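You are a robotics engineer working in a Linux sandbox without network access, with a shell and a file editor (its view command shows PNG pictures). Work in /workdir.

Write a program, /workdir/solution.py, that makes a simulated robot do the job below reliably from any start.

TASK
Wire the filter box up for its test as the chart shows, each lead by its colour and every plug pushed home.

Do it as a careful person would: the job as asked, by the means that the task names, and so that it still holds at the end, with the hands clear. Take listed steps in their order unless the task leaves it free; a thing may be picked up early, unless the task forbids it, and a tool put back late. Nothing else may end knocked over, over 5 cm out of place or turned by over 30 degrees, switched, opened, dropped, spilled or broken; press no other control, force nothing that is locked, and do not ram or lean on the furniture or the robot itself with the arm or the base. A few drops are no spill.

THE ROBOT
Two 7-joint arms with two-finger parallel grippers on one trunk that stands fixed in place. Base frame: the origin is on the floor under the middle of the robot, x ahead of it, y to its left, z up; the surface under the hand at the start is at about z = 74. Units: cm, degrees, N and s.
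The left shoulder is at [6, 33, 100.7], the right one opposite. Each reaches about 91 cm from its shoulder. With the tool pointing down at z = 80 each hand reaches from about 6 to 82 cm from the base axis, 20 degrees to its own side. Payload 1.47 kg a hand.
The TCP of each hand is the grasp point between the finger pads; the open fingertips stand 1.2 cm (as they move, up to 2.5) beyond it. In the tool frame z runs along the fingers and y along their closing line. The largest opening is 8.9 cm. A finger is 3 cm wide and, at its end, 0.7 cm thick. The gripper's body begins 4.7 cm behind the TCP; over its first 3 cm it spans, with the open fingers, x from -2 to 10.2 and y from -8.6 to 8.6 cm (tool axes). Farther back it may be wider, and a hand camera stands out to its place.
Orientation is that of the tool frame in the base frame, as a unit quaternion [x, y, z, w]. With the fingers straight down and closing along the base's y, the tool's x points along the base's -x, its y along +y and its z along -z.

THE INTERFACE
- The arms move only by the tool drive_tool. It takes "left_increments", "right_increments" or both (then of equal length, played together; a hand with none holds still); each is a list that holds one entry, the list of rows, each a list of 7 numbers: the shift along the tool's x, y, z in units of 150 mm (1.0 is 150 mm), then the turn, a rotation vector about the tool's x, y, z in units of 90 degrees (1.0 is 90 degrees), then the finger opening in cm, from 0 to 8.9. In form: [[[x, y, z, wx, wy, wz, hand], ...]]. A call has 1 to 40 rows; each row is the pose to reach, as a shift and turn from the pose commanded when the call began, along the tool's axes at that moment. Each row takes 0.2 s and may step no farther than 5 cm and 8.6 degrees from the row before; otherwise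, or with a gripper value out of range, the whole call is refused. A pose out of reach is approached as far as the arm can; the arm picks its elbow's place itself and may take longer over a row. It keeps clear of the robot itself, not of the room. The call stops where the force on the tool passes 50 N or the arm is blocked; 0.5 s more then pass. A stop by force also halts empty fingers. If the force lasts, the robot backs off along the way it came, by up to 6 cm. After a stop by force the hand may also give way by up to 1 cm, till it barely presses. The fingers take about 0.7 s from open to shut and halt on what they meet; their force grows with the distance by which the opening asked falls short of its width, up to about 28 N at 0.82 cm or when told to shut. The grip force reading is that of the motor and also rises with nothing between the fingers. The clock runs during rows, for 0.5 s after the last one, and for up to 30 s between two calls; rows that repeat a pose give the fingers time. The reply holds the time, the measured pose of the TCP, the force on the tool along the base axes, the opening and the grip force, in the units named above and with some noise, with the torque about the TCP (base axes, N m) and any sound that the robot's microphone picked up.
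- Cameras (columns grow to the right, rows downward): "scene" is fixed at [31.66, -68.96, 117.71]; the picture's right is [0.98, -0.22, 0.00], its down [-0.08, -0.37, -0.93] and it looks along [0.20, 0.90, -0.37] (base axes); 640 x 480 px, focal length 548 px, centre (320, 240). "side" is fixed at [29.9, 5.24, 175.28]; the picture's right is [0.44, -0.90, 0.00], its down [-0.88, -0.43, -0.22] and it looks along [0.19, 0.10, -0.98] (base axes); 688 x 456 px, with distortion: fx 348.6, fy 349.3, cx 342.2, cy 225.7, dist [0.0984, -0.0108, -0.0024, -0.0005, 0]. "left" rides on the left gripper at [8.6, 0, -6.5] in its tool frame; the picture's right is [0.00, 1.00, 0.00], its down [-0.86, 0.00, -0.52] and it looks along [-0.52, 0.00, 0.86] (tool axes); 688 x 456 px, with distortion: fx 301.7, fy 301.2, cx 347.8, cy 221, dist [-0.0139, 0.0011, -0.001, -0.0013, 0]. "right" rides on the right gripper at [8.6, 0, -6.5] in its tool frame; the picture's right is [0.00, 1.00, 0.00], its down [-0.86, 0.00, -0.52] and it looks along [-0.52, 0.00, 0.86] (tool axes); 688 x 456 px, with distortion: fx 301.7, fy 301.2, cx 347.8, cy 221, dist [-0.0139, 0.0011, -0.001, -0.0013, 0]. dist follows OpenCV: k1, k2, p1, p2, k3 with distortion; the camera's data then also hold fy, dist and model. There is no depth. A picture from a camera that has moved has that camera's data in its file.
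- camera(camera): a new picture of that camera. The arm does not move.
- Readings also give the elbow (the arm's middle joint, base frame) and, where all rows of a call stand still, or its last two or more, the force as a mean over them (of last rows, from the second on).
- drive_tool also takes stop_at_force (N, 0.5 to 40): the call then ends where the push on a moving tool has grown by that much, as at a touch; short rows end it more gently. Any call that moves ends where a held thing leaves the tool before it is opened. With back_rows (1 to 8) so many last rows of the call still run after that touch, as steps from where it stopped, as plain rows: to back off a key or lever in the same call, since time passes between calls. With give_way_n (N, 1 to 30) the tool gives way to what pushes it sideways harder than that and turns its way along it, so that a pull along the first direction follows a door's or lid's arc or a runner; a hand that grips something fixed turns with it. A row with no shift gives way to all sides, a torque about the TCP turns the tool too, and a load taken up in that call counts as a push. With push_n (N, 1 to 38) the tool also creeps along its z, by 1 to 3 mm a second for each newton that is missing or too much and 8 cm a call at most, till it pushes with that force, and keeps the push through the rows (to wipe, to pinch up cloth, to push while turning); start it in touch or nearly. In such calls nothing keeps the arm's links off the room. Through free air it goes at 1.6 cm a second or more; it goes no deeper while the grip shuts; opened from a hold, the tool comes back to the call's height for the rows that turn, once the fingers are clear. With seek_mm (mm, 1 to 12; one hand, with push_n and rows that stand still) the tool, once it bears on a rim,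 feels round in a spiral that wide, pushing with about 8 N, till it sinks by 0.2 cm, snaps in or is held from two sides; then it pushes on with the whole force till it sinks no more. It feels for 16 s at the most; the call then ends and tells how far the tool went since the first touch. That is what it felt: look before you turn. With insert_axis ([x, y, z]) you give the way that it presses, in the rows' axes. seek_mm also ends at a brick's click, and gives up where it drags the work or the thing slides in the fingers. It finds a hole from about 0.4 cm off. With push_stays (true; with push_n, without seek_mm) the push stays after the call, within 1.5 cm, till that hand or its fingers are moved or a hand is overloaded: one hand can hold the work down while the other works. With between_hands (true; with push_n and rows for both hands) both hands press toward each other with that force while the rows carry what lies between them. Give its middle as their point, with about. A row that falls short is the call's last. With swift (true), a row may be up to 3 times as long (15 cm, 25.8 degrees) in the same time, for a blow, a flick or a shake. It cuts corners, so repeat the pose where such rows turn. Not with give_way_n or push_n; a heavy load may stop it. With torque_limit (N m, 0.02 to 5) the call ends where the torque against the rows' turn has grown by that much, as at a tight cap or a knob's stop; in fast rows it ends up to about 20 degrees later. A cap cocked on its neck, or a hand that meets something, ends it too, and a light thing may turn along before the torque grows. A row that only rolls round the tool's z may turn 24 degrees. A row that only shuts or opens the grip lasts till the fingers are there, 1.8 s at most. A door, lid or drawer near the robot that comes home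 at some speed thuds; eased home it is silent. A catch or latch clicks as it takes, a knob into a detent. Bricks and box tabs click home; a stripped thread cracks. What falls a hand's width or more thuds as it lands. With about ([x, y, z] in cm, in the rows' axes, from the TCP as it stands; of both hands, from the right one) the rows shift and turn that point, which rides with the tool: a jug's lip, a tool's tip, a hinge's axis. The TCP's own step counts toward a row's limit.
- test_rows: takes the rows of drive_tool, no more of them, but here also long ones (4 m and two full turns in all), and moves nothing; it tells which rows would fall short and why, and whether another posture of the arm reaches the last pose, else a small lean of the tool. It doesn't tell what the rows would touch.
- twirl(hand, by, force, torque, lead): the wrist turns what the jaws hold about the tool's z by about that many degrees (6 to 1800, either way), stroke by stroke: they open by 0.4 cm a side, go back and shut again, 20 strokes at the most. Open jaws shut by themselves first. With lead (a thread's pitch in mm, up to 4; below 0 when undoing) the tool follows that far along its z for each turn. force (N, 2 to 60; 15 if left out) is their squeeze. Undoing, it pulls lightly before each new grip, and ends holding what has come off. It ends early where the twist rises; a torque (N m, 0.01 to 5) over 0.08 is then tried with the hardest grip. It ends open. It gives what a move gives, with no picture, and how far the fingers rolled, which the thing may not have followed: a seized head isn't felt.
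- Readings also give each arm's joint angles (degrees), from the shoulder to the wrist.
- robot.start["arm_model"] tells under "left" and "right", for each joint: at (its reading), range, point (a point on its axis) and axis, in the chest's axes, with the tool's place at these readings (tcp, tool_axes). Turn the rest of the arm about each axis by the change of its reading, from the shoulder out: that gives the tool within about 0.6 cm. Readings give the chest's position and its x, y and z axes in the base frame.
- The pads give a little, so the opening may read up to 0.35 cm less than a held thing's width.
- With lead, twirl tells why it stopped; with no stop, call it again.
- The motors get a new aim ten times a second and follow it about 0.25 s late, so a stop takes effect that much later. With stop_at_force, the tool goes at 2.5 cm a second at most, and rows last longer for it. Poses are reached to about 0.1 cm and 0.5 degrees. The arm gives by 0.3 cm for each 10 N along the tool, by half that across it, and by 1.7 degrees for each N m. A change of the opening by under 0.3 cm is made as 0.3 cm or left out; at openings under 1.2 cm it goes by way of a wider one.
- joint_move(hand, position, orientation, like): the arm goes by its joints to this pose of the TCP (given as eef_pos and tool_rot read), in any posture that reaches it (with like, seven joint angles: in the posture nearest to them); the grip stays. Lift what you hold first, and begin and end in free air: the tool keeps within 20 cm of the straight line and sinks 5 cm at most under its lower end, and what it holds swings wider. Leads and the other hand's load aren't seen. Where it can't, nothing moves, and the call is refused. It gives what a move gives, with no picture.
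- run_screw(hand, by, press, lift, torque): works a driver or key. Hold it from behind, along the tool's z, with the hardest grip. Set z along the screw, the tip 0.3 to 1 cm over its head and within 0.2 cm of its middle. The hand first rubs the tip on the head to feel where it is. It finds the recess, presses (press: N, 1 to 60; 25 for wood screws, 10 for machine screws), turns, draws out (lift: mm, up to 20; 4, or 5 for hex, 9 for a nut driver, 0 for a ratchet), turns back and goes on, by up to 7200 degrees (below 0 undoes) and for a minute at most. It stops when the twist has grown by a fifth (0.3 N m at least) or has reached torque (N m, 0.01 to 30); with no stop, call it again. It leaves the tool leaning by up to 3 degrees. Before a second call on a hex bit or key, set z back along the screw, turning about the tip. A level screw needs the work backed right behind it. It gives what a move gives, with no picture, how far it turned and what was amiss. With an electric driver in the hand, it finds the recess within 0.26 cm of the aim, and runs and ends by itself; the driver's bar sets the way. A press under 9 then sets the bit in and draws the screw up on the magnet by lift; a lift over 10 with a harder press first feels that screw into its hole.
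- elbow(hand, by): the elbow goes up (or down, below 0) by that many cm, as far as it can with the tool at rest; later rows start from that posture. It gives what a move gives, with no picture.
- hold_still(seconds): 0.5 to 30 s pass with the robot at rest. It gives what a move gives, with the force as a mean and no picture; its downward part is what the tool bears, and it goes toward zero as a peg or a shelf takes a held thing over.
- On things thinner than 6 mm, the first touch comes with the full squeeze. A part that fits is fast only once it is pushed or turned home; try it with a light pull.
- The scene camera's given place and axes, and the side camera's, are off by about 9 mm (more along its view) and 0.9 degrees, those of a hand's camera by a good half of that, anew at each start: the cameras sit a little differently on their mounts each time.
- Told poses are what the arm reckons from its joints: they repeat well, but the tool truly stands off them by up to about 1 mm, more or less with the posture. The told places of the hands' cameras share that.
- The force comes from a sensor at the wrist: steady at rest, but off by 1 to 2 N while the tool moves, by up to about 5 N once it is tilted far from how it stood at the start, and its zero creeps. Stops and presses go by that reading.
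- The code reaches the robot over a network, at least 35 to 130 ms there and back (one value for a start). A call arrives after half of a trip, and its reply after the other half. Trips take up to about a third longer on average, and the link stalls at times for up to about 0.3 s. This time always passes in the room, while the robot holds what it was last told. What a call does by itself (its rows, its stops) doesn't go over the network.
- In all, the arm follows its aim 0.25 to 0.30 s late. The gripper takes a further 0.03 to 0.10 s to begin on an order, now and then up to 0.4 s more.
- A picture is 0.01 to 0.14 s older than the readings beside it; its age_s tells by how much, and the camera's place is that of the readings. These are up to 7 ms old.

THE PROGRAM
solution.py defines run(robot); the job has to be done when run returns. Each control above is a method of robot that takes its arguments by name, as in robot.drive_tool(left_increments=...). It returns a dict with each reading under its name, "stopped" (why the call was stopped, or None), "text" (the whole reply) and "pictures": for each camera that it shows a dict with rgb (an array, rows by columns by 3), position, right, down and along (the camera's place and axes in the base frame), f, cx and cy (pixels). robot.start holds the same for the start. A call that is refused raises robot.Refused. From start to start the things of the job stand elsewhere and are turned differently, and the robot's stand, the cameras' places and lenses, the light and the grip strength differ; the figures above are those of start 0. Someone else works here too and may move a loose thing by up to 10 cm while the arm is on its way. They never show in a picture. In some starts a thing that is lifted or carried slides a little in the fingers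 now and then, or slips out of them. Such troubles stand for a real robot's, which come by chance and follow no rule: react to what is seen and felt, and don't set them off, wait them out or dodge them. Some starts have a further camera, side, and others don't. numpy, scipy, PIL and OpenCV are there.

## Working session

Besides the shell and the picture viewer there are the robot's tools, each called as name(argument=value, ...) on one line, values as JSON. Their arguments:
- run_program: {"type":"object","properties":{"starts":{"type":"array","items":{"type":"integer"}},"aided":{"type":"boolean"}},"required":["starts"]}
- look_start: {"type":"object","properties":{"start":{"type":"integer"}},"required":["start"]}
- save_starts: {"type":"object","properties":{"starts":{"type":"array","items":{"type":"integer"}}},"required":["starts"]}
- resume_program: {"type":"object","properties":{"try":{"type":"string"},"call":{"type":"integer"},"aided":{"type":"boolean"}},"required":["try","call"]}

Start 0 reads:
clock: 0.0
left_eef_pos: [38.17, 26.17, 106.96]
left_tool_rot: [0.0, 1.0, 0.0, 0.0]
left_ft_force: [0.0, 0.0, 0.0]
left_ft_torque: [0.0, 0.0, 0.0]
left_grip_width: 8.89
left_grasp_force: 0.1
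left_joint angles: [74.9, -45.2, -41.9, 125.5, -28.3, 91.2, -138.1]
left_elbow: [4.7, 51.29, 124.11]
right_eef_pos: [45.25, -9.67, 104.48]
right_tool_rot: [0.0, 1.0, 0.0, 0.0]
right_ft_force: [0.0, 0.0, 0.0]
right_ft_torque: [0.0, 0.0, 0.0]
right_grip_width: 8.89
right_grasp_force: 0.0
right_joint angles: [26.4, -4.4, 4.2, 109.1, 0.3, 75.3, -149.5]
right_elbow: [8.49, -31.31, 130.28]
chest position: [-0.01, -0.0, 100.68]
chest axes: [[1.0, -0.0002, 0.0], [0.0002, 1.0, 0.0], [0.0, 0.0, 1.0]]
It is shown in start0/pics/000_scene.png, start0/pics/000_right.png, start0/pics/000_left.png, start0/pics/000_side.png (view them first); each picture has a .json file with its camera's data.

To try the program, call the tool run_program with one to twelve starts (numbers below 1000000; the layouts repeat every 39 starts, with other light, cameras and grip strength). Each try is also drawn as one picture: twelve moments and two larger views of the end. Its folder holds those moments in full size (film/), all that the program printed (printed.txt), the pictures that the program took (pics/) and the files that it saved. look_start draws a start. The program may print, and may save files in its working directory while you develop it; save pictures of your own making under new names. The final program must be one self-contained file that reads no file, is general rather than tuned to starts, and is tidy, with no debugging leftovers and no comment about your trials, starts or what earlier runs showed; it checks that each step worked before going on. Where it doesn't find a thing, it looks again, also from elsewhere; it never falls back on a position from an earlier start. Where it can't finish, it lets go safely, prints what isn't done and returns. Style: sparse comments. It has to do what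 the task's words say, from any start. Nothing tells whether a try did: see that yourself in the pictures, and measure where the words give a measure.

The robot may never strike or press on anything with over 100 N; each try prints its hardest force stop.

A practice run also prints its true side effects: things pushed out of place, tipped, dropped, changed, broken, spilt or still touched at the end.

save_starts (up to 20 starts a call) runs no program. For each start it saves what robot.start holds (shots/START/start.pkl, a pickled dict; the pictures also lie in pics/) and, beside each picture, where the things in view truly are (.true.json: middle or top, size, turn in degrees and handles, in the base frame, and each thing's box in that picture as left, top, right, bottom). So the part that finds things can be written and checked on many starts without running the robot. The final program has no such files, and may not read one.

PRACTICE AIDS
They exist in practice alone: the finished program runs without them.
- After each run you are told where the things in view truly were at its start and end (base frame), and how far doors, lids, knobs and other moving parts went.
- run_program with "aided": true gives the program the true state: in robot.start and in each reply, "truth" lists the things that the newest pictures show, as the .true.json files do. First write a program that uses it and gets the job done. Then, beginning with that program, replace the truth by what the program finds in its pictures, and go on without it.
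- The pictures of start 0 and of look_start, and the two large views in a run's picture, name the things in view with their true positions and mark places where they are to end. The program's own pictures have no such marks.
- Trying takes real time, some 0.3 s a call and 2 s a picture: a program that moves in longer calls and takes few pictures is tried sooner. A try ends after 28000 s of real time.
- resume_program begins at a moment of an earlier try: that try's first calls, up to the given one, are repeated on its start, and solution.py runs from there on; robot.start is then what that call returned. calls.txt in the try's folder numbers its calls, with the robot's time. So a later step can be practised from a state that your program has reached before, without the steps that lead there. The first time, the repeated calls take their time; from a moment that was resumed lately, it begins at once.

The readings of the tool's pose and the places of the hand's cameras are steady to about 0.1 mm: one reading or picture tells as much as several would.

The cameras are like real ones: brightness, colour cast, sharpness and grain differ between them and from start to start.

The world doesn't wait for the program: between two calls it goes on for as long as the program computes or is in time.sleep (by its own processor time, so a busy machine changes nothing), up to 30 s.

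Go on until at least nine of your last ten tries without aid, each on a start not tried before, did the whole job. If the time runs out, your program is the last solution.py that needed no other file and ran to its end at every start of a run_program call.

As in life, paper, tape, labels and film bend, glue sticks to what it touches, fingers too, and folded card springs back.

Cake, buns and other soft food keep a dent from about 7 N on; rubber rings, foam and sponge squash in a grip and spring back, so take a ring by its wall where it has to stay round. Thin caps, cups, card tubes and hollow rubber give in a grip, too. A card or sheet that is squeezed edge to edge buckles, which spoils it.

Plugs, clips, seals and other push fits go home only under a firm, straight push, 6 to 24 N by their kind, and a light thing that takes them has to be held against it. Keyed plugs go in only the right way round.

```bash
cd /workdir; ls -laR . | head -50; cat start0/pics/*.json; nproc; free -g; python3 -c "import cv2, scipy, numpy; print(cv2.__version__, scipy.__version__, numpy.__version__)"
```

```text
.:
total 16
drwxr-xr-x  4 agent agent 4096 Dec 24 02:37 .
drwxr-xr-x 22 root  root  4096 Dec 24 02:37 ..
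drwxr-xr-x  2 agent agent 4096 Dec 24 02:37 pics
drwxr-xr-x  3 agent agent 4096 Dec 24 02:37 start0

./pics:
total 8
drwxr-xr-x 2 agent agent 4096 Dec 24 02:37 .
drwxr-xr-x 4 agent agent 4096 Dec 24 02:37 ..

./start0:
total 12
drwxr-xr-x 3 agent agent 4096 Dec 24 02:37 .
drwxr-xr-x 4 agent agent 4096 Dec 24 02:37 ..
drwxr-xr-x 2 agent agent 4096 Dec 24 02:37 pics

./start0/pics:
total 1756
drwxr-xr-x 2 agent agent   4096 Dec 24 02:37 .
drwxr-xr-x 3 agent agent   4096 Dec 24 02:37 ..
-rw-r--r-- 1 agent agent    273 Jan  1  1970 000_left.json
-rw-r--r-- 1 agent agent 490865 Jan  1  1970 000_left.png
-rw-r--r-- 1 agent agent    270 Jan  1  1970 000_right.json
-rw-r--r-- 1 agent agent 412418 Jan  1  1970 000_right.png
-rw-r--r-- 1 agent agent    197 Jan  1  1970 000_scene.json
-rw-r--r-- 1 agent agent 415094 Jan  1  1970 000_scene.png
-rw-r--r-- 1 agent agent    272 Jan  1  1970 000_side.json
-rw-r--r-- 1 agent agent 449025 Jan  1  1970 000_side.png
{"position": [29.57, 26.19, 113.5], "right": [0.0003, 1.0, -0.0002], "down": [0.8557, -0.0001, 0.5175], "along": [0.5175, -0.0004, -0.8557], "f": 301.7, "cx": 347.8, "cy": 221.0, "fy": 301.2, "dist": [-0.0139, 0.0011, -0.001, -0.0013, 0], "model": "radial", "age_s": 0.101}{"position": [36.59, -9.65, 110.99], "right": [-0.0002, 1.0, -0.0008], "down": [0.856, 0.0006, 0.517], "along": [0.517, -0.0006, -0.856], "f": 301.7, "cx": 347.8, "cy": 221.0, "fy": 301.2, "dist": [-0.0139, 0.0011, -0.001, -0.0013, 0], "model": "radial", "age_s": 0.081}{"position": [31.66, -68.96, 117.71], "right": [0.9759, -0.2183, 0.0], "down": [-0.0817, -0.3654, -0.9273], "along": [0.2024, 0.9049, -0.3744], "f": 548.5, "cx": 320.0, "cy": 240.0, "age_s": 0.087}{"position": [29.9, 5.24, 175.28], "right": [0.4395, -0.8982, 0.0], "down": [-0.877, -0.4291, -0.2161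], "along": [0.1941, 0.095, -0.9764], "f": 348.6, "cx": 342.2, "cy": 225.7, "fy": 349.3, "dist": [0.0984, -0.0108, -0.0024, -0.0005, 0], "model": "radial", "age_s": 0.083}2
               total        used        free      shared  buff/cache   available
Mem:               3           0           3           0           0           3
Swap:              0           0           0
4.12.0 1.16.1 2.3.5
```

View /workdir/start0/pics/000_scene.png

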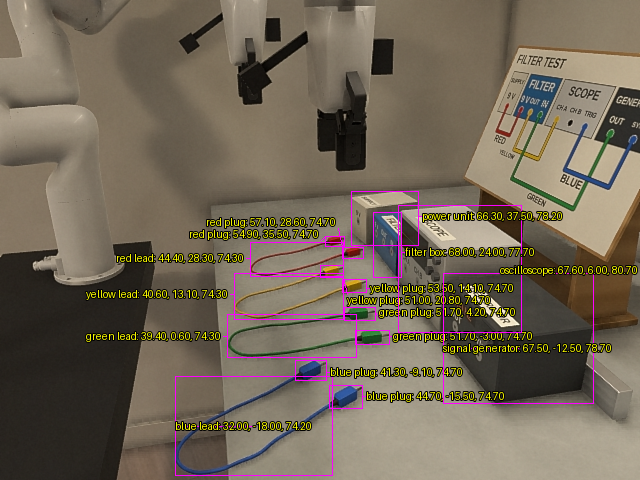

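View /workdir/start0/pics/000_right.png

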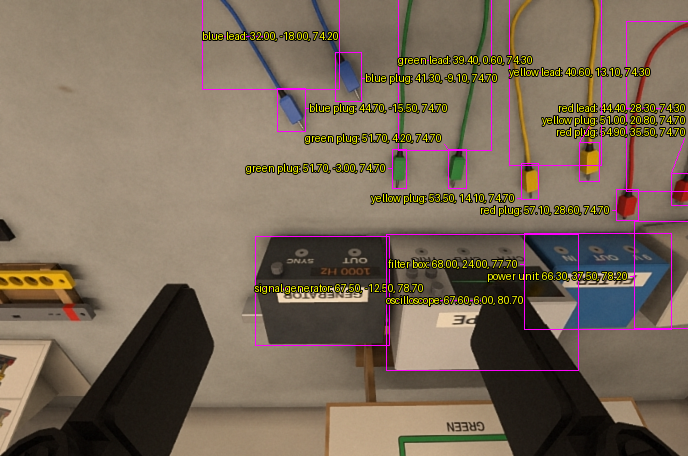

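View /workdir/start0/pics/000_left.png

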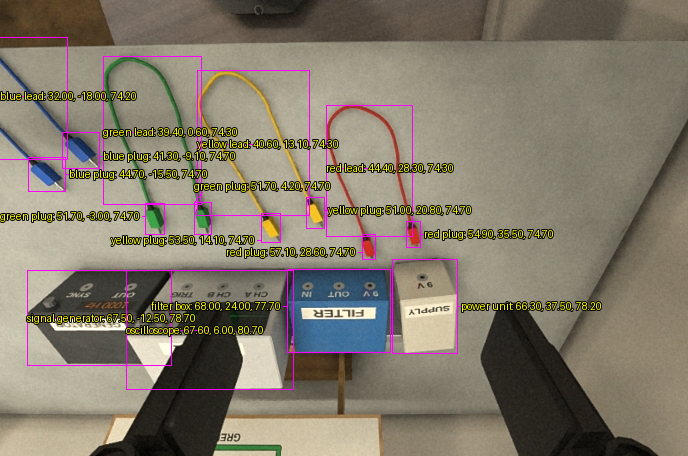

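View /workdir/start0/pics/000_side.png

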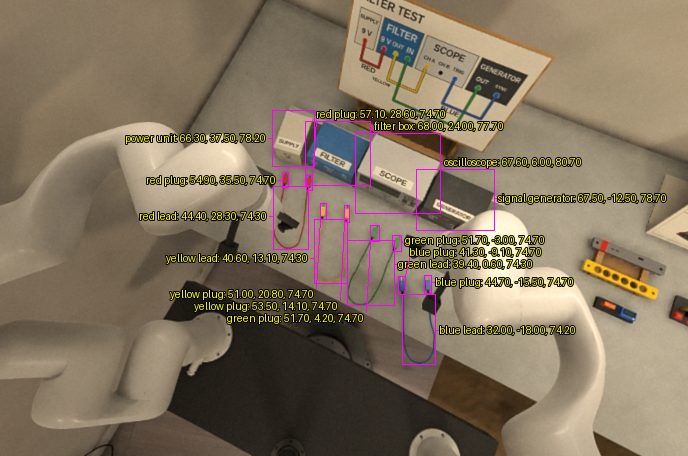

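save_starts(starts=[0,1,2,3,4,5,6,7,8,9,10,11,12,13,14,15,16,17,18,19])

```text
shots/0: start.pkl, pics/000_scene.true.json, pics/000_right.true.json, pics/000_left.true.json, pics/000_side.true.json
shots/1: start.pkl, pics/000_scene.true.json, pics/000_right.true.json, pics/000_left.true.json, pics/000_side.true.json
shots/2: start.pkl, pics/000_scene.true.json, pics/000_right.true.json, pics/000_left.true.json, pics/000_side.true.json
shots/3: start.pkl, pics/000_scene.true.json, pics/000_right.true.json, pics/000_left.true.json, pics/000_side.true.json
shots/4: start.pkl, pics/000_scene.true.json, pics/000_right.true.json, pics/000_left.true.json, pics/000_side.true.json
shots/5: start.pkl, pics/000_scene.true.json, pics/000_right.true.json, pics/000_left.true.json, pics/000_side.true.json
shots/6: start.pkl, pics/000_scene.true.json, pics/000_right.true.json, pics/000_left.true.json, pics/000_side.true.json
shots/7: start.pkl, pics/000_scene.true.json, pics/000_right.true.json, pics/000_left.true.json, pics/000_side.true.json
shots/8: start.pkl, pics/000_scene.true.json, pics/000_right.true.json, pics/000_left.true.json, pics/000_side.true.json
shots/9: start.pkl, pics/000_scene.true.json, pics/000_right.true.json, pics/000_left.true.json, pics/000_side.true.json
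shots/10: start.pkl, pics/000_scene.true.json, pics/000_right.true.json, pics/000_left.true.json, pics/000_side.true.json
shots/11: start.pkl, pics/000_scene.true.json, pics/000_right.true.json, pics/000_left.true.json, pics/000_side.true.json
shots/12: start.pkl, pics/000_scene.true.json, pics/000_right.true.json, pics/000_left.true.json, pics/000_side.true.json
shots/13: start.pkl, pics/000_scene.true.json, pics/000_right.true.json, pics/000_left.true.json, pics/000_side.true.json
shots/14: start.pkl, pics/000_scene.true.json, pics/000_right.true.json, pics/000_left.true.json, pics/000_side.true.json
shots/15: start.pkl, pics/000_scene.true.json, pics/000_right.true.json, pics/000_left.true.json, pics/000_side.true.json
shots/16: start.pkl, pics/000_scene.true.json, pics/000_right.true.json, pics/000_left.true.json, pics/000_side.true.json
shots/17: start.pkl, pics/000_scene.true.json, pics/000_right.true.json, pics/000_left.true.json, pics/000_side.true.json
shots/18: start.pkl, pics/000_scene.true.json, pics/000_right.true.json, pics/000_left.true.json, pics/000_side.true.json
shots/19: start.pkl, pics/000_scene.true.json, pics/000_right.true.json, pics/000_left.true.json, pics/000_side.true.json
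```

```bash
cd /workdir; ls -la shots/0 shots/0/pics; cat shots/0/pics/000_scene.true.json; echo; python3 -c "
import pickle
s=pickle.load(open('shots/0/start.pkl','rb'))
for k,v in s.items():
    if k=='pictures':
        for c,p in v.items(): print(c,{a:(b if a!='rgb' else b.shape) for a,b in p.items()})
    else: print(k,':',v)
"
```

```text
shots/0:
total 3676
drwxr-xr-x  3 agent agent    4096 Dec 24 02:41 .
drwxr-xr-x 22 agent agent    4096 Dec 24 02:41 ..
drwxr-xr-x  2 agent agent    4096 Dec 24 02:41 pics
-rw-r--r--  1 agent agent 3750508 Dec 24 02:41 start.pkl

shots/0/pics:
total 1772
drwxr-xr-x 2 agent agent   4096 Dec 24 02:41 .
drwxr-xr-x 3 agent agent   4096 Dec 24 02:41 ..
-rw-r--r-- 1 agent agent    273 Jan  1  1970 000_left.json
-rw-r--r-- 1 agent agent 502582 Jan  1  1970 000_left.png
-rw-r--r-- 1 agent agent   2733 Jan  1  1970 000_left.true.json
-rw-r--r-- 1 agent agent    270 Jan  1  1970 000_right.json
-rw-r--r-- 1 agent agent 407877 Jan  1  1970 000_right.png
-rw-r--r-- 1 agent agent   2738 Jan  1  1970 000_right.true.json
-rw-r--r-- 1 agent agent    197 Jan  1  1970 000_scene.json
-rw-r--r-- 1 agent agent 413108 Jan  1  1970 000_scene.png
-rw-r--r-- 1 agent agent   2742 Jan  1  1970 000_scene.true.json
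-rw-r--r-- 1 agent agent    272 Jan  1  1970 000_side.json
-rw-r--r-- 1 agent agent 442971 Jan  1  1970 000_side.png
-rw-r--r-- 1 agent agent   2742 Jan  1  1970 000_side.true.json
{"time_s": 0.0, "things": [{"name": "red lead", "centre": [44.4, 28.3, 74.3], "corners": [[55.0, 27.9, 74.7], [52.8, 34.8, 74.7], [37.4, 29.2, 74.2], [38.1, 23.4, 74.2]], "top_z": 74.7, "box": [250, 242, 343, 276]}, {"name": "red plug", "centre": [54.9, 35.5, 74.7], "size": [1.4, 1.4, 4.8], "yaw": -72.0, "tilt": 90, "foot_top_z": [74.0, 75.4], "box": [325, 236, 344, 246]}, {"name": "red plug", "centre": [57.1, 28.6, 74.7], "size": [1.4, 1.4, 4.8], "yaw": -72.0, "tilt": 90, "foot_top_z": [74.0, 75.4], "box": [342, 247, 363, 258]}, {"name": "yellow lead", "centre": [40.6, 13.1, 74.3], "corners": [[51.2, 13.2, 74.7], [48.7, 20.0, 74.7], [32.8, 13.0, 74.2], [35.5, 7.7, 74.2]], "top_z": 74.7, "box": [234, 273, 343, 319]}, {"name": "yellow plug", "centre": [51.0, 20.8, 74.7], "size": [1.4, 1.4, 5.2], "yaw": -70.0, "tilt": 90, "foot_top_z": [74.0, 75.4], "box": [320, 265, 343, 277]}, {"name": "yellow plug", "centre": [53.5, 14.1, 74.7], "size": [1.4, 1.4, 5.2], "yaw": -70.0, "tilt": 90, "foot_top_z": [74.0, 75.4], "box": [342, 279, 366, 292]}, {"name": "green lead", "centre": [39.4, 0.6, 74.3], "corners": [[49.3, -3.0, 74.7], [49.3, 4.2, 74.7], [31.9, 3.4, 74.2], [32.0, -2.0, 74.2]], "top_z": 74.7, "box": [227, 314, 356, 357]}, {"name": "green plug", "centre": [51.7, 4.2, 74.7], "size": [1.4, 1.4, 5.2], "yaw": -90.0, "tilt": 90, "foot_top_z": [74.0, 75.4], "box": [344, 307, 375, 320]}, {"name": "green plug", "centre": [51.7, -3.0, 74.7], "size": [1.4, 1.4, 5.2], "yaw": -90.0, "tilt": 90, "foot_top_z": [74.0, 75.4], "box": [355, 330, 389, 344]}, {"name": "blue lead", "centre": [32.0, -18.0, 74.2], "corners":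 [[42.5, -16.6, 74.7], [39.2, -10.2, 74.7], [24.3, -19.0, 73.8], [26.7, -23.6, 74.0]], "top_z": 74.7, "box": [175, 376, 332, 475]}, {"name": "blue plug", "centre": [41.3, -9.1, 74.7], "size": [1.4, 1.4, 5.2], "yaw": -63.0, "tilt": 90, "foot_top_z": [74.0, 75.4], "box": [295, 360, 326, 380]}, {"name": "blue plug", "centre": [44.7, -15.5, 74.7], "size": [1.4, 1.4, 5.2], "yaw": -63.0, "tilt": 90, "foot_top_z": [74.0, 75.4], "box": [329, 385, 362, 408]}, {"name": "signal generator", "centre": [67.5, -12.5, 78.7], "size": [16.0, 12.9, 9.5], "yaw": -90.0, "tilt": 0, "foot_top_z": [74.0, 83.5], "box": [443, 273, 593, 403]}, {"name": "oscilloscope", "centre": [67.6, 6.0, 80.7], "size": [19.0, 12.9, 13.5], "yaw": -90.0, "tilt": 0, "foot_top_z": [74.0, 87.5], "box": [398, 205, 521, 332]}, {"name": "power unit", "centre": [66.3, 37.5, 78.2], "size": [8.0, 12.0, 8.5], "yaw": -82.0, "tilt": 0, "foot_top_z": [74.0, 82.5], "box": [351, 191, 418, 245]}, {"name": "filter box", "centre": [68.0, 24.0, 77.7], "size": [15.0, 12.0, 7.5], "yaw": -90.0, "tilt": 0, "foot_top_z": [74.0, 81.5], "box": [373, 212, 401, 277]}]}
stopped : None
text : clock: 0.0
left_eef_pos: [38.17, 26.17, 106.96]
left_tool_rot: [0.0, 1.0, 0.0, 0.0]
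left_ft_force: [0.0, 0.0, 0.0]
left_ft_torque: [0.0, 0.0, 0.0]
left_grip_width: 8.89
left_grasp_force: 0.1
left_joint angles: [74.9, -45.2, -41.9, 125.5, -28.3, 91.2, -138.1]
left_elbow: [4.7, 51.29, 124.11]
right_eef_pos: [45.25, -9.67, 104.48]
right_tool_rot: [0.0, 1.0, 0.0, 0.0]
right_ft_force: [0.0, 0.0, 0.0]
right_ft_torque: [0.0, 0.0, 0.0]
right_grip_width: 8.89
right_grasp_force: 0.0
right_joint angles: [26.4, -4.4, 4.2, 109.1, 0.3, 75.3, -149.5]
right_elbow: [8.49, -31.31, 130.28]
chest position: [-0.01, -0.0, 100.68]
chest axes: [[1.0, -0.0002, 0.0], [0.0002, 1.0, 0.0], [0.0, 0.0, 1.0]]
clock : 0.0
left_eef_pos : [38.17, 26.17, 106.96]
left_tool_rot : [0.0, 1.0, 0.0, 0.0]
left_ft_force : [0.0, 0.0, 0.0]
left_ft_torque : [0.0, 0.0, 0.0]
left_grip_width : 8.89
left_grasp_force : 0.1
left_joint angles : [74.9, -45.2, -41.9, 125.5, -28.3, 91.2, -138.1]
left_elbow : [4.7, 51.29, 124.11]
right_eef_pos : [45.25, -9.67, 104.48]
right_tool_rot : [0.0, 1.0, 0.0, 0.0]
right_ft_force : [0.0, 0.0, 0.0]
right_ft_torque : [0.0, 0.0, 0.0]
right_grip_width : 8.89
right_grasp_force : 0.0
right_joint angles : [26.4, -4.4, 4.2, 109.1, 0.3, 75.3, -149.5]
right_elbow : [8.49, -31.31, 130.28]
chest position : [-0.01, -0.0, 100.68]
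chest axes : [[1.0, -0.0002, 0.0], [0.0002, 1.0, 0.0], [0.0, 0.0, 1.0]]
scene {'position': array([ 31.66, -68.96, 117.71]), 'right': array([ 0.9759, -0.2183,  0.    ]), 'down': array([-0.0817, -0.3654, -0.9273]), 'along': array([ 0.2024,  0.9049, -0.3744]), 'f': 548.5, 'cx': 320.0, 'cy': 240.0, 'age_s': 0.087, 'rgb': (480, 640, 3)}
right {'position': array([ 36.59,  -9.65, 110.99]), 'right': array([-2.e-04,  1.e+00, -8.e-04]), 'down': array([8.56e-01, 6.00e-04, 5.17e-01]), 'along': array([ 5.17e-01, -6.00e-04, -8.56e-01]), 'f': 301.7, 'cx': 347.8, 'cy': 221.0, 'fy': 301.2, 'dist': array([-0.0139,  0.0011, -0.001 , -0.0013,  0.    ]), 'model': 'radial', 'age_s': 0.081, 'rgb': (456, 688, 3)}
left {'position': array([ 29.57,  26.19, 113.5 ]), 'right': array([ 3.e-04,  1.e+00, -2.e-04]), 'down': array([ 8.557e-01, -1.000e-04,  5.175e-01]), 'along': array([ 5.175e-01, -4.000e-04, -8.557e-01]), 'f': 301.7, 'cx': 347.8, 'cy': 221.0, 'fy': 301.2, 'dist': array([-0.0139,  0.0011, -0.001 , -0.0013,  0.    ]), 'model': 'radial', 'age_s': 0.101, 'rgb': (456, 688, 3)}
side {'position': array([ 29.9 ,   5.24, 175.28]), 'right': array([ 0.4395, -0.8982,  0.    ]), 'down': array([-0.877 , -0.4291, -0.2161]), 'along': array([ 0.1941,  0.095 , -0.9764]), 'f': 348.6, 'cx': 342.2, 'cy': 225.7, 'fy': 349.3, 'dist': array([ 0.0984, -0.0108, -0.0024, -0.0005,  0.    ]), 'model': 'radial', 'age_s': 0.083, 'rgb': (456, 688, 3)}
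arm_model : {'left': {'at': [74.87, -45.17, -41.89, 125.51, -28.3, 91.18, -138.07], 'range': [[-175.0, 175.0], [-116.0, 118.0], [-175.0, 175.0], [-3.0, 181.0], [-175.0, 175.0], [-95.0, 178.0], [-175.0, 175.0]], 'point': [[6.0, 33.0, 0.0], [6.0, 33.0, 0.0], [0.58, 53.06, 20.66], [4.68, 51.31, 23.43], [32.5, 31.25, 30.95], [32.5, 31.25, 30.95], [38.16, 26.18, 21.25]], 'axis': [[0.0, 0.0, -1.0], [0.9653, 0.261, 0.0], [0.1851, -0.6846, -0.705], [0.5958, 0.6487, -0.4735], [-0.7437, 0.6682, -0.0204], [0.6683, 0.7439, 0.0005], [-0.0001, -0.0006, 1.0]], 'slides': [False, False, False, False, False, False, False], 'tcp': [38.16, 26.19, 6.27], 'tool_axes': [[-1.0, 0.0001, -0.0001], [0.0001, 1.0, 0.0006], [0.0001, 0.0006, -1.0]]}, 'right': {'at': [26.39, -4.43, 4.18, 109.07, 0.34, 75.34, -149.53], 'range': [[-175.0, 175.0], [-116.0, 118.0], [-175.0, 175.0], [-3.0, 181.0], [-175.0, 175.0], [-95.0, 178.0], [-175.0, 175.0]], 'point': [[6.0, -33.0, 0.0], [6.0, -33.0, 0.0], [3.97, -34.01, 29.21], [8.48, -31.34, 29.62], [38.71, -13.51, 28.45], [38.71, -13.51, 28.45], [45.26, -9.65, 18.75]], 'axis': [[0.0, 0.0, 1.0], [-0.4444, 0.8958, 0.0], [-0.0691, -0.0343, 0.997], [-0.5084, 0.8611, -0.0056], [0.8338, 0.4906, -0.253], [-0.5071, 0.8619, 0.0002], [-0.0001, 0.0002, -1.0]], 'slides': [False, False, False, False, False, False, False], 'tcp': [45.26, -9.65, 3.77], 'tool_axes': [[-1.0, 0.0001, 0.0001], [0.0001, 1.0, 0.0002], [-0.0001, 0.0002, -1.0]]}}
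```

save_starts(starts=[20,21,22,23,24,25,26,27,28,29,30,31,32,33,34,35,36,37,38])

```text
shots/20: start.pkl, pics/000_scene.true.json, pics/000_right.true.json, pics/000_left.true.json, pics/000_side.true.json
shots/21: start.pkl, pics/000_scene.true.json, pics/000_right.true.json, pics/000_left.true.json, pics/000_side.true.json
shots/22: start.pkl, pics/000_scene.true.json, pics/000_right.true.json, pics/000_left.true.json, pics/000_side.true.json
shots/23: start.pkl, pics/000_scene.true.json, pics/000_right.true.json, pics/000_left.true.json, pics/000_side.true.json
shots/24: start.pkl, pics/000_scene.true.json, pics/000_right.true.json, pics/000_left.true.json, pics/000_side.true.json
shots/25: start.pkl, pics/000_scene.true.json, pics/000_right.true.json, pics/000_left.true.json, pics/000_side.true.json
shots/26: start.pkl, pics/000_scene.true.json, pics/000_right.true.json, pics/000_left.true.json, pics/000_side.true.json
shots/27: start.pkl, pics/000_scene.true.json, pics/000_right.true.json, pics/000_left.true.json, pics/000_side.true.json
shots/28: start.pkl, pics/000_scene.true.json, pics/000_right.true.json, pics/000_left.true.json, pics/000_side.true.json
shots/29: start.pkl, pics/000_scene.true.json, pics/000_right.true.json, pics/000_left.true.json, pics/000_side.true.json
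shots/30: start.pkl, pics/000_scene.true.json, pics/000_right.true.json, pics/000_left.true.json, pics/000_side.true.json
shots/31: start.pkl, pics/000_scene.true.json, pics/000_right.true.json, pics/000_left.true.json, pics/000_side.true.json
shots/32: start.pkl, pics/000_scene.true.json, pics/000_right.true.json, pics/000_left.true.json, pics/000_side.true.json
shots/33: start.pkl, pics/000_scene.true.json, pics/000_right.true.json, pics/000_left.true.json, pics/000_side.true.json
shots/34: start.pkl, pics/000_scene.true.json, pics/000_right.true.json, pics/000_left.true.json, pics/000_side.true.json
shots/35: start.pkl, pics/000_scene.true.json, pics/000_right.true.json, pics/000_left.true.json, pics/000_side.true.json
shots/36: start.pkl, pics/000_scene.true.json, pics/000_right.true.json, pics/000_left.true.json, pics/000_side.true.json
shots/37: start.pkl, pics/000_scene.true.json, pics/000_right.true.json, pics/000_left.true.json, pics/000_side.true.json
shots/38: start.pkl, pics/000_scene.true.json, pics/000_right.true.json, pics/000_left.true.json, pics/000_side.true.json
```

```bash
cd /workdir; mkdir -p dev tmp; cat > dev/mont.py <<'E'
import pickle, cv2, numpy as np, sys
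def load(i): return pickle.load(open(f'/workdir/shots/{i}/start.pkl','rb'))
def mont(ims, cols, name, scale=1):
    h=max(i.shape[0] for i in ims); w=max(i.shape[1] for i in ims)
    rows=(len(ims)+cols-1)//cols
    M=np.zeros((rows*h,cols*w,3),np.uint8)
    for k,i in enumerate(ims):
        M[(k//cols)*h:(k//cols)*h+i.shape[0],(k%cols)*w:(k%cols)*w+i.shape[1]]=i
    if scale!=1: M=cv2.resize(M,None,fx=scale,fy=scale,interpolation=cv2.INTER_AREA if scale<1 else cv2.INTER_CUBIC)
    cv2.imwrite(name,M[...,::-1])
if __name__=='__main__':
    for b in range(0,39,9):
        ims=[]
        for i in range(b,min(b+9,39)):
            im=load(i)['pictures']['scene']['rgb'].copy()
            cv2.putText(im,str(i),(10,30),0,1,(255,255,0),2)
            ims.append(im)
        mont(ims,3,f'/workdir/tmp/scene{b}.png')
E
python3 dev/mont.py; python3 -c "
import json,pickle,numpy as np
for i in range(39):
    s=pickle.load(open(f'shots/{i}/start.pkl','rb'))
    T={}
    for c in s['pictures']:
        for t in json.load(open(f'shots/{i}/pics/000_{c}.true.json'))['things']:
            T[(t['name'],tuple(t['centre']))]=t
    print(i,list(s['pictures']),s['left_eef_pos'],s['right_eef_pos'],s['chest position'],s['pictures']['left']['f'],s['pictures']['left']['rgb'].shape)
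    for (n,c),t in sorted(T.items(),key=lambda kv:-kv[0][1][1]):
        if 'plug' not in n and 'lead' not in n: print('    ',n,c,t.get('size'),t.get('yaw'))
    print('    ',[(n[:3],c[0],c[1],t['yaw'],t['size'][2]) for (n,c),t in sorted(T.items(),key=lambda kv:-kv[0][1][1]) if 'plug' in n])
" > tmp/all.txt; head -120 tmp/all.txt
```

```text
0 ['scene', 'right', 'left', 'side'] [38.17, 26.17, 106.96] [45.25, -9.67, 104.48] [-0.01, -0.0, 100.68] 301.7 (456, 688, 3)
     power unit (66.3, 37.5, 78.2) [8.0, 12.0, 8.5] -82.0
     filter box (68.0, 24.0, 77.7) [15.0, 12.0, 7.5] -90.0
     oscilloscope (67.6, 6.0, 80.7) [19.0, 12.9, 13.5] -90.0
     signal generator (67.5, -12.5, 78.7) [16.0, 12.9, 9.5] -90.0
     [('red', 54.9, 35.5, -72.0, 4.8), ('red', 57.1, 28.6, -72.0, 4.8), ('yel', 51.0, 20.8, -70.0, 5.2), ('yel', 53.5, 14.1, -70.0, 5.2), ('gre', 51.7, 4.2, -90.0, 5.2), ('gre', 51.7, -3.0, -90.0, 5.2), ('blu', 41.3, -9.1, -63.0, 5.2), ('blu', 44.7, -15.5, -63.0, 5.2)]
1 ['scene', 'right', 'left', 'side'] [40.96, 21.54, 107.18] [38.72, -5.88, 111.78] [-0.02, 0.0, 100.69] 301.7 (456, 688, 3)
     power unit (68.0, 31.5, 78.2) [8.0, 12.0, 8.5] -90.0
     filter box (68.0, 19.0, 77.7) [15.0, 12.0, 7.5] -90.0
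     oscilloscope (67.5, 1.0, 80.7) [19.0, 12.9, 13.5] -90.0
     [('red', 56.5, 30.2, -92.0, 4.8), ('red', 56.2, 23.0, -92.0, 4.8), ('yel', 56.1, 19.5, -95.0, 5.2), ('yel', 55.5, 12.3, -95.0, 5.2), ('gre', 45.7, 5.6, -64.0, 5.2), ('gre', 48.7, -0.9, -67.0, 5.2), ('blu', 49.8, -15.5, -120.0, 5.2), ('blu', 46.1, -21.7, -120.0, 5.2)]
2 ['scene', 'right', 'left', 'side'] [42.17, 42.87, 110.66] [50.87, -1.27, 105.25] [-0.0, -0.0, 100.69] 301.7 (456, 688, 3)
     power unit (58.0, 36.5, 78.2) [8.0, 12.0, 8.5] -90.0
     filter box (58.0, 24.0, 77.7) [15.0, 12.0, 7.5] -90.0
     oscilloscope (57.6, 6.0, 80.7) [19.0, 12.9, 13.5] -90.0
     signal generator (57.5, -12.5, 78.7) [16.0, 12.9, 9.5] -90.0
     [('red', 43.1, 44.3, -60.0, 4.8), ('red', 46.6, 38.0, -60.0, 4.8), ('yel', 39.0, 25.2, -95.0, 5.2), ('yel', 38.8, 20.5, -96.0, 5.2), ('gre', 42.6, 4.5, -73.0, 5.2), ('gre', 44.6, -2.3, -75.0, 5.2), ('blu', 45.8, -9.0, -100.0, 5.2), ('blu', 45.4, -15.4, -101.0, 5.2)]
3 ['scene', 'right', 'left', 'side'] [45.45, 8.68, 104.24] [39.88, -23.33, 110.2] [-0.01, 0.0, 100.69] 301.7 (456, 688, 3)
     power unit (57.2, 18.5, 78.2) [8.0, 12.0, 8.5] -79.0
     filter box (58.0, 4.0, 77.7) [15.0, 12.0, 7.5] -90.0
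     oscilloscope (57.5, -14.0, 80.7) [19.0, 12.9, 13.5] -90.0
     signal generator (56.7, -33.5, 78.7) [16.0, 12.9, 9.5] -91.0
     [('red', 44.4, 18.5, -122.0, 4.8), ('red', 40.6, 12.4, -122.0, 4.8), ('yel', 45.0, -0.3, -77.0, 5.2), ('yel', 46.6, -7.3, -77.0, 5.2), ('gre', 44.1, -14.9, -99.0, 5.2), ('gre', 42.7, -22.0, -101.0, 5.2), ('blu', 43.1, -27.5, -95.0, 5.2), ('blu', 42.4, -34.7, -95.0, 5.2)]
4 ['scene', 'right', 'left', 'side'] [44.48, 12.73, 100.96] [41.26, -20.85, 107.17] [-0.01, 0.0, 100.7] 301.7 (456, 688, 3)
     power unit (58.0, 21.5, 78.2) [8.0, 12.0, 8.5] -90.0
     filter box (58.0, 9.0, 77.7) [15.0, 12.0, 7.5] -90.0
     oscilloscope (57.5, -9.0, 80.7) [19.0, 12.9, 13.5] -90.0
     signal generator (57.5, -27.5, 78.7) [16.0, 12.9, 9.5] -90.0
     [('red', 38.5, 11.1, -110.0, 4.8), ('yel', 46.4, 6.8, -101.0, 5.2), ('red', 35.4, 4.5, -106.0, 4.8), ('yel', 45.0, -0.3, -101.0, 5.2), ('gre', 39.9, -5.4, -74.0, 5.2), ('gre', 41.9, -12.3, -74.0, 5.2), ('blu', 39.7, -21.3, -101.0, 5.2), ('blu', 38.3, -28.4, -101.0, 5.2)]
5 ['scene', 'right', 'left', 'side'] [37.43, 11.43, 107.25] [37.37, -27.34, 109.71] [-0.0, -0.0, 100.71] 301.7 (456, 688, 3)
     power unit (67.6, 17.1, 78.2) [8.0, 12.0, 8.5] -90.0
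     filter box (68.0, 4.0, 77.7) [15.0, 12.0, 7.5] -90.0
     oscilloscope (67.5, -14.0, 80.7) [19.0, 12.9, 13.5] -90.0
     signal generator (67.5, -32.5, 78.7) [16.0, 12.9, 9.5] -90.0
     [('red', 51.2, 19.5, -75.0, 4.8), ('red', 53.0, 12.6, -75.0, 4.8), ('yel', 50.5, -2.0, -64.0, 5.2), ('yel', 54.9, -8.0, -62.0, 5.2), ('gre', 46.9, -10.7, -95.0, 5.2), ('gre', 46.6, -17.7, -94.0, 5.2), ('blu', 49.7, -24.1, -97.0, 5.2), ('blu', 48.9, -31.2, -97.0, 5.2)]
6 ['scene', 'right', 'left', 'side'] [35.82, 15.82, 111.01] [44.26, -13.58, 102.8] [-0.01, -0.01, 100.71] 301.7 (456, 688, 3)
     power unit (63.0, 26.5, 78.2) [8.0, 12.0, 8.5] -90.0
     filter box (63.0, 14.0, 77.7) [15.0, 12.0, 7.5] -90.0
     oscilloscope (62.5, -4.0, 80.7) [19.0, 12.9, 13.5] -90.0
     signal generator (62.5, -22.5, 78.7) [16.0, 12.9, 9.5] -90.0
     [('red', 45.3, 29.1, -84.0, 4.8), ('red', 46.0, 21.9, -84.0, 4.8), ('yel', 47.2, 8.7, -90.0, 5.2), ('yel', 47.2, 1.5, -90.0, 5.2), ('gre', 47.9, -3.2, -79.0, 5.2), ('gre', 49.4, -10.2, -79.0, 5.2), ('blu', 40.1, -18.5, -90.0, 5.2), ('blu', 40.1, -25.7, -90.0, 5.2)]
7 ['scene', 'right', 'left', 'side'] [44.26, 13.47, 102.27] [40.73, -21.99, 108.72] [0.0, 0.02, 100.7] 301.7 (456, 688, 3)
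     power unit (63.0, 21.5, 78.2) [8.0, 12.0, 8.5] -90.0
     filter box (63.0, 9.0, 77.7) [15.0, 12.0, 7.5] -90.0
     oscilloscope (62.5, -9.0, 80.7) [19.0, 12.9, 13.5] -90.0
     signal generator (62.5, -27.5, 78.7) [16.0, 12.9, 9.5] -90.0
     [('red', 48.0, 20.0, -108.0, 4.8), ('red', 45.8, 13.1, -108.0, 4.8), ('yel', 47.5, 4.2, -118.0, 5.2), ('yel', 44.1, -2.2, -118.0, 5.2), ('gre', 44.9, -8.0, -78.0, 5.2), ('gre', 46.6, -14.9, -78.0, 5.2), ('blu', 43.6, -22.0, -119.0, 5.2), ('blu', 39.0, -27.5, -119.0, 5.2)]
8 ['scene', 'right', 'left', 'side'] [44.07, 14.21, 101.52] [39.27, -24.46, 107.29] [0.0, 0.02, 100.71] 301.7 (456, 688, 3)
     power unit (62.0, 17.4, 78.2) [8.0, 12.0, 8.5] -87.0
     filter box (63.0, 4.0, 77.7) [15.0, 12.0, 7.5] -90.0
     oscilloscope (62.5, -14.0, 80.7) [19.0, 12.9, 13.5] -90.0
     signal generator (62.5, -32.5, 78.7) [16.0, 12.9, 9.5] -90.0
     [('red', 46.1, 16.9, -80.0, 4.8), ('red', 45.4, 10.3, -76.0, 4.8), ('yel', 51.3, 0.6, -114.0, 5.2), ('yel', 48.4, -6.0, -115.0, 5.2), ('gre', 50.7, -18.5, -103.0, 5.2), ('gre', 49.1, -25.5, -103.0, 5.2), ('blu', 44.0, -32.6, -79.0, 5.2), ('blu', 45.4, -39.7, -79.0, 5.2)]
9 ['scene', 'right', 'left', 'side'] [36.44, 28.54, 109.45] [38.91, -4.58, 106.34] [-0.01, -0.0, 100.7] 301.7 (456, 688, 3)
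     power unit (60.9, 33.5, 78.2) [8.0, 12.0, 8.5] -77.0
     filter box (63.0, 19.0, 77.7) [15.0, 12.0, 7.5] -90.0
     oscilloscope (62.6, 1.0, 80.7) [19.0, 12.9, 13.5] -90.0
     signal generator (62.5, -17.5, 78.7) [16.0, 12.9, 9.5] -90.0
     [('red', 48.9, 33.5, -86.0, 4.8), ('red', 49.4, 26.4, -86.0, 4.8), ('yel', 43.1, 20.7, -69.0, 5.2), ('yel', 44.5, 13.9, -70.0, 5.2), ('gre', 46.7, 7.5, -97.0, 5.2), ('gre', 45.9, 0.3, -99.0, 5.2), ('blu', 37.7, -10.3, -106.0, 5.2), ('blu', 35.7, -17.2, -106.0, 5.2)]
10 ['scene', 'right', 'left', 'side'] [42.55, 18.11, 105.96] [44.62, -25.11, 109.79] [-0.01, -0.01, 100.71] 301.7 (456, 688, 3)
     power unit (73.0, 21.5, 78.2) [8.0, 12.0, 8.5] -90.0
     filter box (73.0, 9.0, 77.7) [15.0, 12.0, 7.5] -90.0
     oscilloscope (72.5, -9.0, 80.7) [19.0, 12.9, 13.5] -90.0
     signal generator (72.5, -27.5, 78.7) [16.0, 12.9, 9.5] -90.0
     [('red', 61.0, 23.8, -99.0, 4.8), ('red', 59.9, 16.7, -99.0, 4.8), ('yel', 56.9, 8.2, -75.0, 5.2), ('yel', 58.7, 1.2, -75.0, 5.2), ('gre', 54.2, -9.8, -104.0, 5.2), ('gre', 52.4, -16.8, -104.0, 5.2), ('blu', 54.4, -23.9, -99.0, 5.2), ('blu', 53.3, -31.0, -99.0, 5.2)]
11 ['scene', 'right', 'left', 'side'] [36.89, 13.05, 107.66] [39.11, -24.75, 111.87] [-0.01, 0.0, 100.69] 301.7 (456, 688, 3)
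     power unit (63.0, 16.5, 78.2) [8.0, 12.0, 8.5] -90.0
     filter box (63.0, 4.0, 77.7) [15.0, 12.0, 7.5] -90.0
     oscilloscope (62.5, -14.0, 80.7) [19.0, 12.9, 13.5] -90.0
     signal generator (62.5, -32.5, 78.7) [16.0, 12.9, 9.5] -90.0
     [('red', 49.0, 19.1, -94.0, 4.8), ('red', 47.5, 12.3, -91.0, 4.8), ('yel', 45.4, 8.1, -108.0, 5.2), ('yel', 45.0, 1.4, -104.0, 5.2), ('gre', 40.8, -13.4, -57.0, 5.2), ('gre', 44.7, -19.5, -57.0, 5.2), ('blu', 49.7, -30.7, -80.0, 5.2), ('blu', 50.9, -37.8, -80.0, 5.2)]
12 ['scene', 'right', 'left', 'side'] [44.13, 13.75, 104.38] [41.82, -19.86, 103.83] [-0.01, 0.01, 100.72] 301.7 (456, 688, 3)
     power unit (68.0, 16.5, 78.2) [8.0, 12.0, 8.5] -90.0
     filter box (68.0, 4.0, 77.7) [15.0, 12.0, 7.5] -90.0
     oscilloscope (67.5, -14.0, 80.7) [19.0, 12.9, 13.5] -90.0
     signal generator (66.2, -33.5, 78.7) [16.0, 12.9, 9.5] -94.0
     [('red', 53.5, 16.9, -98.0, 4.8), ('red', 52.5, 9.7, -98.0, 4.8), ('yel', 55.6, -0.7, -91.0, 5.2), ('yel', 55.5, -7.9, -91.0, 5.2), ('gre', 54.5, -13.1, -75.0, 5.2), ('gre', 56.3, -20.1, -81.0, 5.2), ('blu', 54.1, -27.8, -106.0, 5.2), ('blu', 52.1, -32.2, -102.0, 5.2)]
13 ['scene', 'right', 'left', 'side'] [45.9, 19.65, 103.14] [43.24, -16.6, 106.74] [0.01, -0.01, 100.71] 301.7 (456, 688, 3)
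     power unit (56.1, 27.5, 78.2) [8.0, 12.0, 8.5] -87.0
     filter box (58.0, 14.0, 77.7) [15.0, 12.0, 7.5] -90.0
     oscilloscope (57.5, -4.0, 80.7) [19.0, 12.9, 13.5] -90.0
     signal generator (57.5, -22.5, 78.7) [16.0, 12.9, 9.5] -90.0
     [('red', 41.4, 25.3, -117.0, 4.8), ('red', 38.1, 18.9, -117.0, 4.8), ('yel', 44.6, 9.8, -93.0, 5.2), ('yel', 44.3, 2.6, -93.0, 5.2), ('gre', 45.3, -2.7, -94.0, 5.2), ('blu', 44.3, -6.2, -84.0, 5.2), ('gre', 44.8, -9.9, -94.0, 5.2), ('blu', 45.2, -13.4, -84.0, 5.2)]
14 ['scene', 'right', 'left', 'side'] [37.87, 26.58, 106.71] [46.05, -4.14, 110.73] [0.0, -0.0, 100.68] 301.7 (456, 688, 3)
     oscilloscope (72.5, 6.0, 80.7) [19.0, 12.9, 13.5] -90.0
     signal generator (72.5, -12.5, 78.7) [16.0, 12.9, 9.5] -90.0
     [('red', 56.6, 40.7, -84.0, 4.8), ('red', 57.3, 33.5, -84.0, 4.8), ('yel', 60.6, 20.4, -94.0, 5.2), ('yel', 60.0, 13.2, -94.0, 5.2), ('gre', 60.6, 7.7, -93.0, 5.2), ('gre', 60.2, 0.5, -93.0, 5.2), ('blu', 47.5, -5.6, -51.0, 5.2), ('blu', 52.0, -11.2, -51.0, 5.2)]
15 ['scene', 'right', 'left', 'side'] [38.16, 8.98, 109.5] [39.94, -23.36, 109.31] [0.01, -0.01, 100.7] 301.7 (456, 688, 3)
     power unit (58.0, 16.5, 78.2) [8.0, 12.0, 8.5] -90.0
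     filter box (58.0, 4.0, 77.7) [15.0, 12.0, 7.5] -90.0
     oscilloscope (57.5, -14.0, 80.7) [19.0, 12.9, 13.5] -90.0
     signal generator (57.1, -33.2, 78.7) [16.0, 12.9, 9.5] -93.0
     [('red', 42.5, 19.5, -57.0, 4.8), ('red', 47.2, 13.8, -53.0, 4.8), ('yel', 47.1, 1.0, -111.0, 5.2), ('yel', 44.2, -5.6, -113.0, 5.2), ('gre', 38.4, -9.6, -89.0, 5.2), ('gre', 38.5, -16.8, -89.0, 5.2), ('blu', 45.2, -34.1, -122.0, 5.2), ('blu', 41.3, -40.2, -122.0, 5.2)]
16 ['scene', 'right', 'left', 'side'] [41.29, 20.91, 101.92] [37.69, -10.61, 107.71] [0.02, -0.0, 100.68] 301.7 (456, 688, 3)
     power unit (72.0, 28.0, 78.2) [8.0, 12.0, 8.5] -81.0
     filter box (73.0, 14.0, 77.7) [15.0, 12.0, 7.5] -90.0
     oscilloscope (72.5, -4.0, 80.7) [19.0, 12.9, 13.5] -90.0
     [('red', 60.6, 25.0, -97.0, 4.8), ('red', 59.8, 17.9, -97.0, 4.8), ('yel', 54.5, 12.1, -73.0, 5.2), ('yel', 56.6, 5.2, -74.0, 5.2), ('gre', 58.2, -4.5, -121.0, 5.2), ('gre', 54.5, -10.7, -121.0, 5.2), ('blu', 49.7, -20.1, -93.0, 5.2), ('blu', 49.4, -27.3, -93.0, 5.2)]
17 ['scene', 'right', 'left', 'side'] [42.38, 18.66, 105.46] [36.99, -12.86, 111.83] [-0.01, 0.01, 100.71] 301.7 (456, 688, 3)
     power unit (67.4, 27.2, 78.2) [8.0, 12.0, 8.5] -86.0
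     filter box (68.0, 14.0, 77.7) [15.0, 12.0, 7.5] -90.0
     oscilloscope (67.5, -4.0, 80.7) [19.0, 12.9, 13.5] -90.0
     [('red', 56.0, 22.6, -82.0, 4.8), ('red', 57.0, 15.5, -82.0, 4.8), ('yel', 50.9, 10.9, -82.0, 5.2), ('yel', 51.9, 3.8, -82.0, 5.2), ('gre', 53.7, -7.0, -90.0, 5.2), ('blu', 45.6, -8.1, -105.0, 5.2), ('gre', 53.8, -14.2, -90.0, 5.2), ('blu', 43.7, -15.0, -105.0, 5.2)]
18 ['scene', 'right', 'left', 'side'] [38.32, 25.91, 106.46] [45.25, -9.61, 101.6] [0.0, 0.0, 100.72] 301.7 (456, 688, 3)
     power unit (73.0, 31.5, 78.2) [8.0, 12.0, 8.5] -90.0
     oscilloscope (72.5, 1.0, 80.7) [19.0, 12.9, 13.5] -90.0
     signal generator (72.5, -17.5, 78.7) [16.0, 12.9, 9.5] -90.0
     [('red', 55.7, 33.4, -86.0, 4.8), ('red', 56.1, 26.2, -86.0, 4.8), ('yel', 58.7, 18.6, -91.0, 5.2), ('yel', 58.6, 11.4, -91.0, 5.2), ('gre', 57.1, -0.6, -91.0, 5.2), ('gre', 57.0, -7.8, -91.0, 5.2), ('blu', 54.0, -12.3, -95.0, 5.2), ('blu', 53.4, -19.5, -95.0, 5.2)]
19 ['scene', 'right', 'left', 'side'] [41.0, 21.51, 108.1] [43.23, -16.45, 103.61] [0.01, -0.01, 100.71] 301.7 (456, 688, 3)
     power unit (58.0, 26.5, 78.2) [8.0, 12.0, 8.5] -90.0
     filter box (58.0, 14.0, 77.7) [15.0, 12.0, 7.5] -90.0
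     oscilloscope (57.5, -4.0, 80.7) [19.0, 12.9, 13.5] -90.0
     signal generator (57.5, -22.5, 78.7) [16.0, 12.9, 9.5] -90.0
     [('red', 48.1, 35.3, -92.0, 4.8), ('red', 47.9, 28.1, -92.0, 4.8), ('yel', 40.6, 15.6, -74.0, 5.2), ('yel', 42.7, 8.7, -74.0, 5.2), ('gre', 34.3, 0.9, -60.0, 5.2), ('gre', 37.7, -5.2, -61.0, 5.2), ('blu', 45.4, -15.4, -102.0, 5.2), ('blu', 43.6, -22.5, -105.0, 5.2)]
20 ['scene', 'right', 'left', 'side'] [47.81, 40.48, 106.36] [46.17, -3.59, 101.94] [-0.01, 0.01, 100.7] 301.7 (456, 688, 3)
     power unit (61.2, 37.1, 78.2) [8.0, 12.0, 8.5] -92.0
     filter box (63.0, 24.0, 77.7) [15.0, 12.0, 7.5] -90.0
     oscilloscope (62.6, 6.0, 80.7) [19.0, 12.9, 13.5] -90.0
     signal generator (62.5, -12.5, 78.7) [16.0, 12.9, 9.5] -90.0
     [('red', 50.7, 39.6, -101.0, 4.8), ('red', 49.3, 32.5, -101.0, 4.8), ('yel', 47.5, 25.7, -63.0, 5.2), ('yel', 50.7, 19.3, -63.0, 5.2), ('gre', 46.1, 6.3, -124.0, 5.2), ('gre', 42.1, 0.3, -124.0, 5.2), ('blu', 39.8, -8.0, -124.0, 5.2), ('blu', 35.8, -14.0, -124.0, 5.2)]
```

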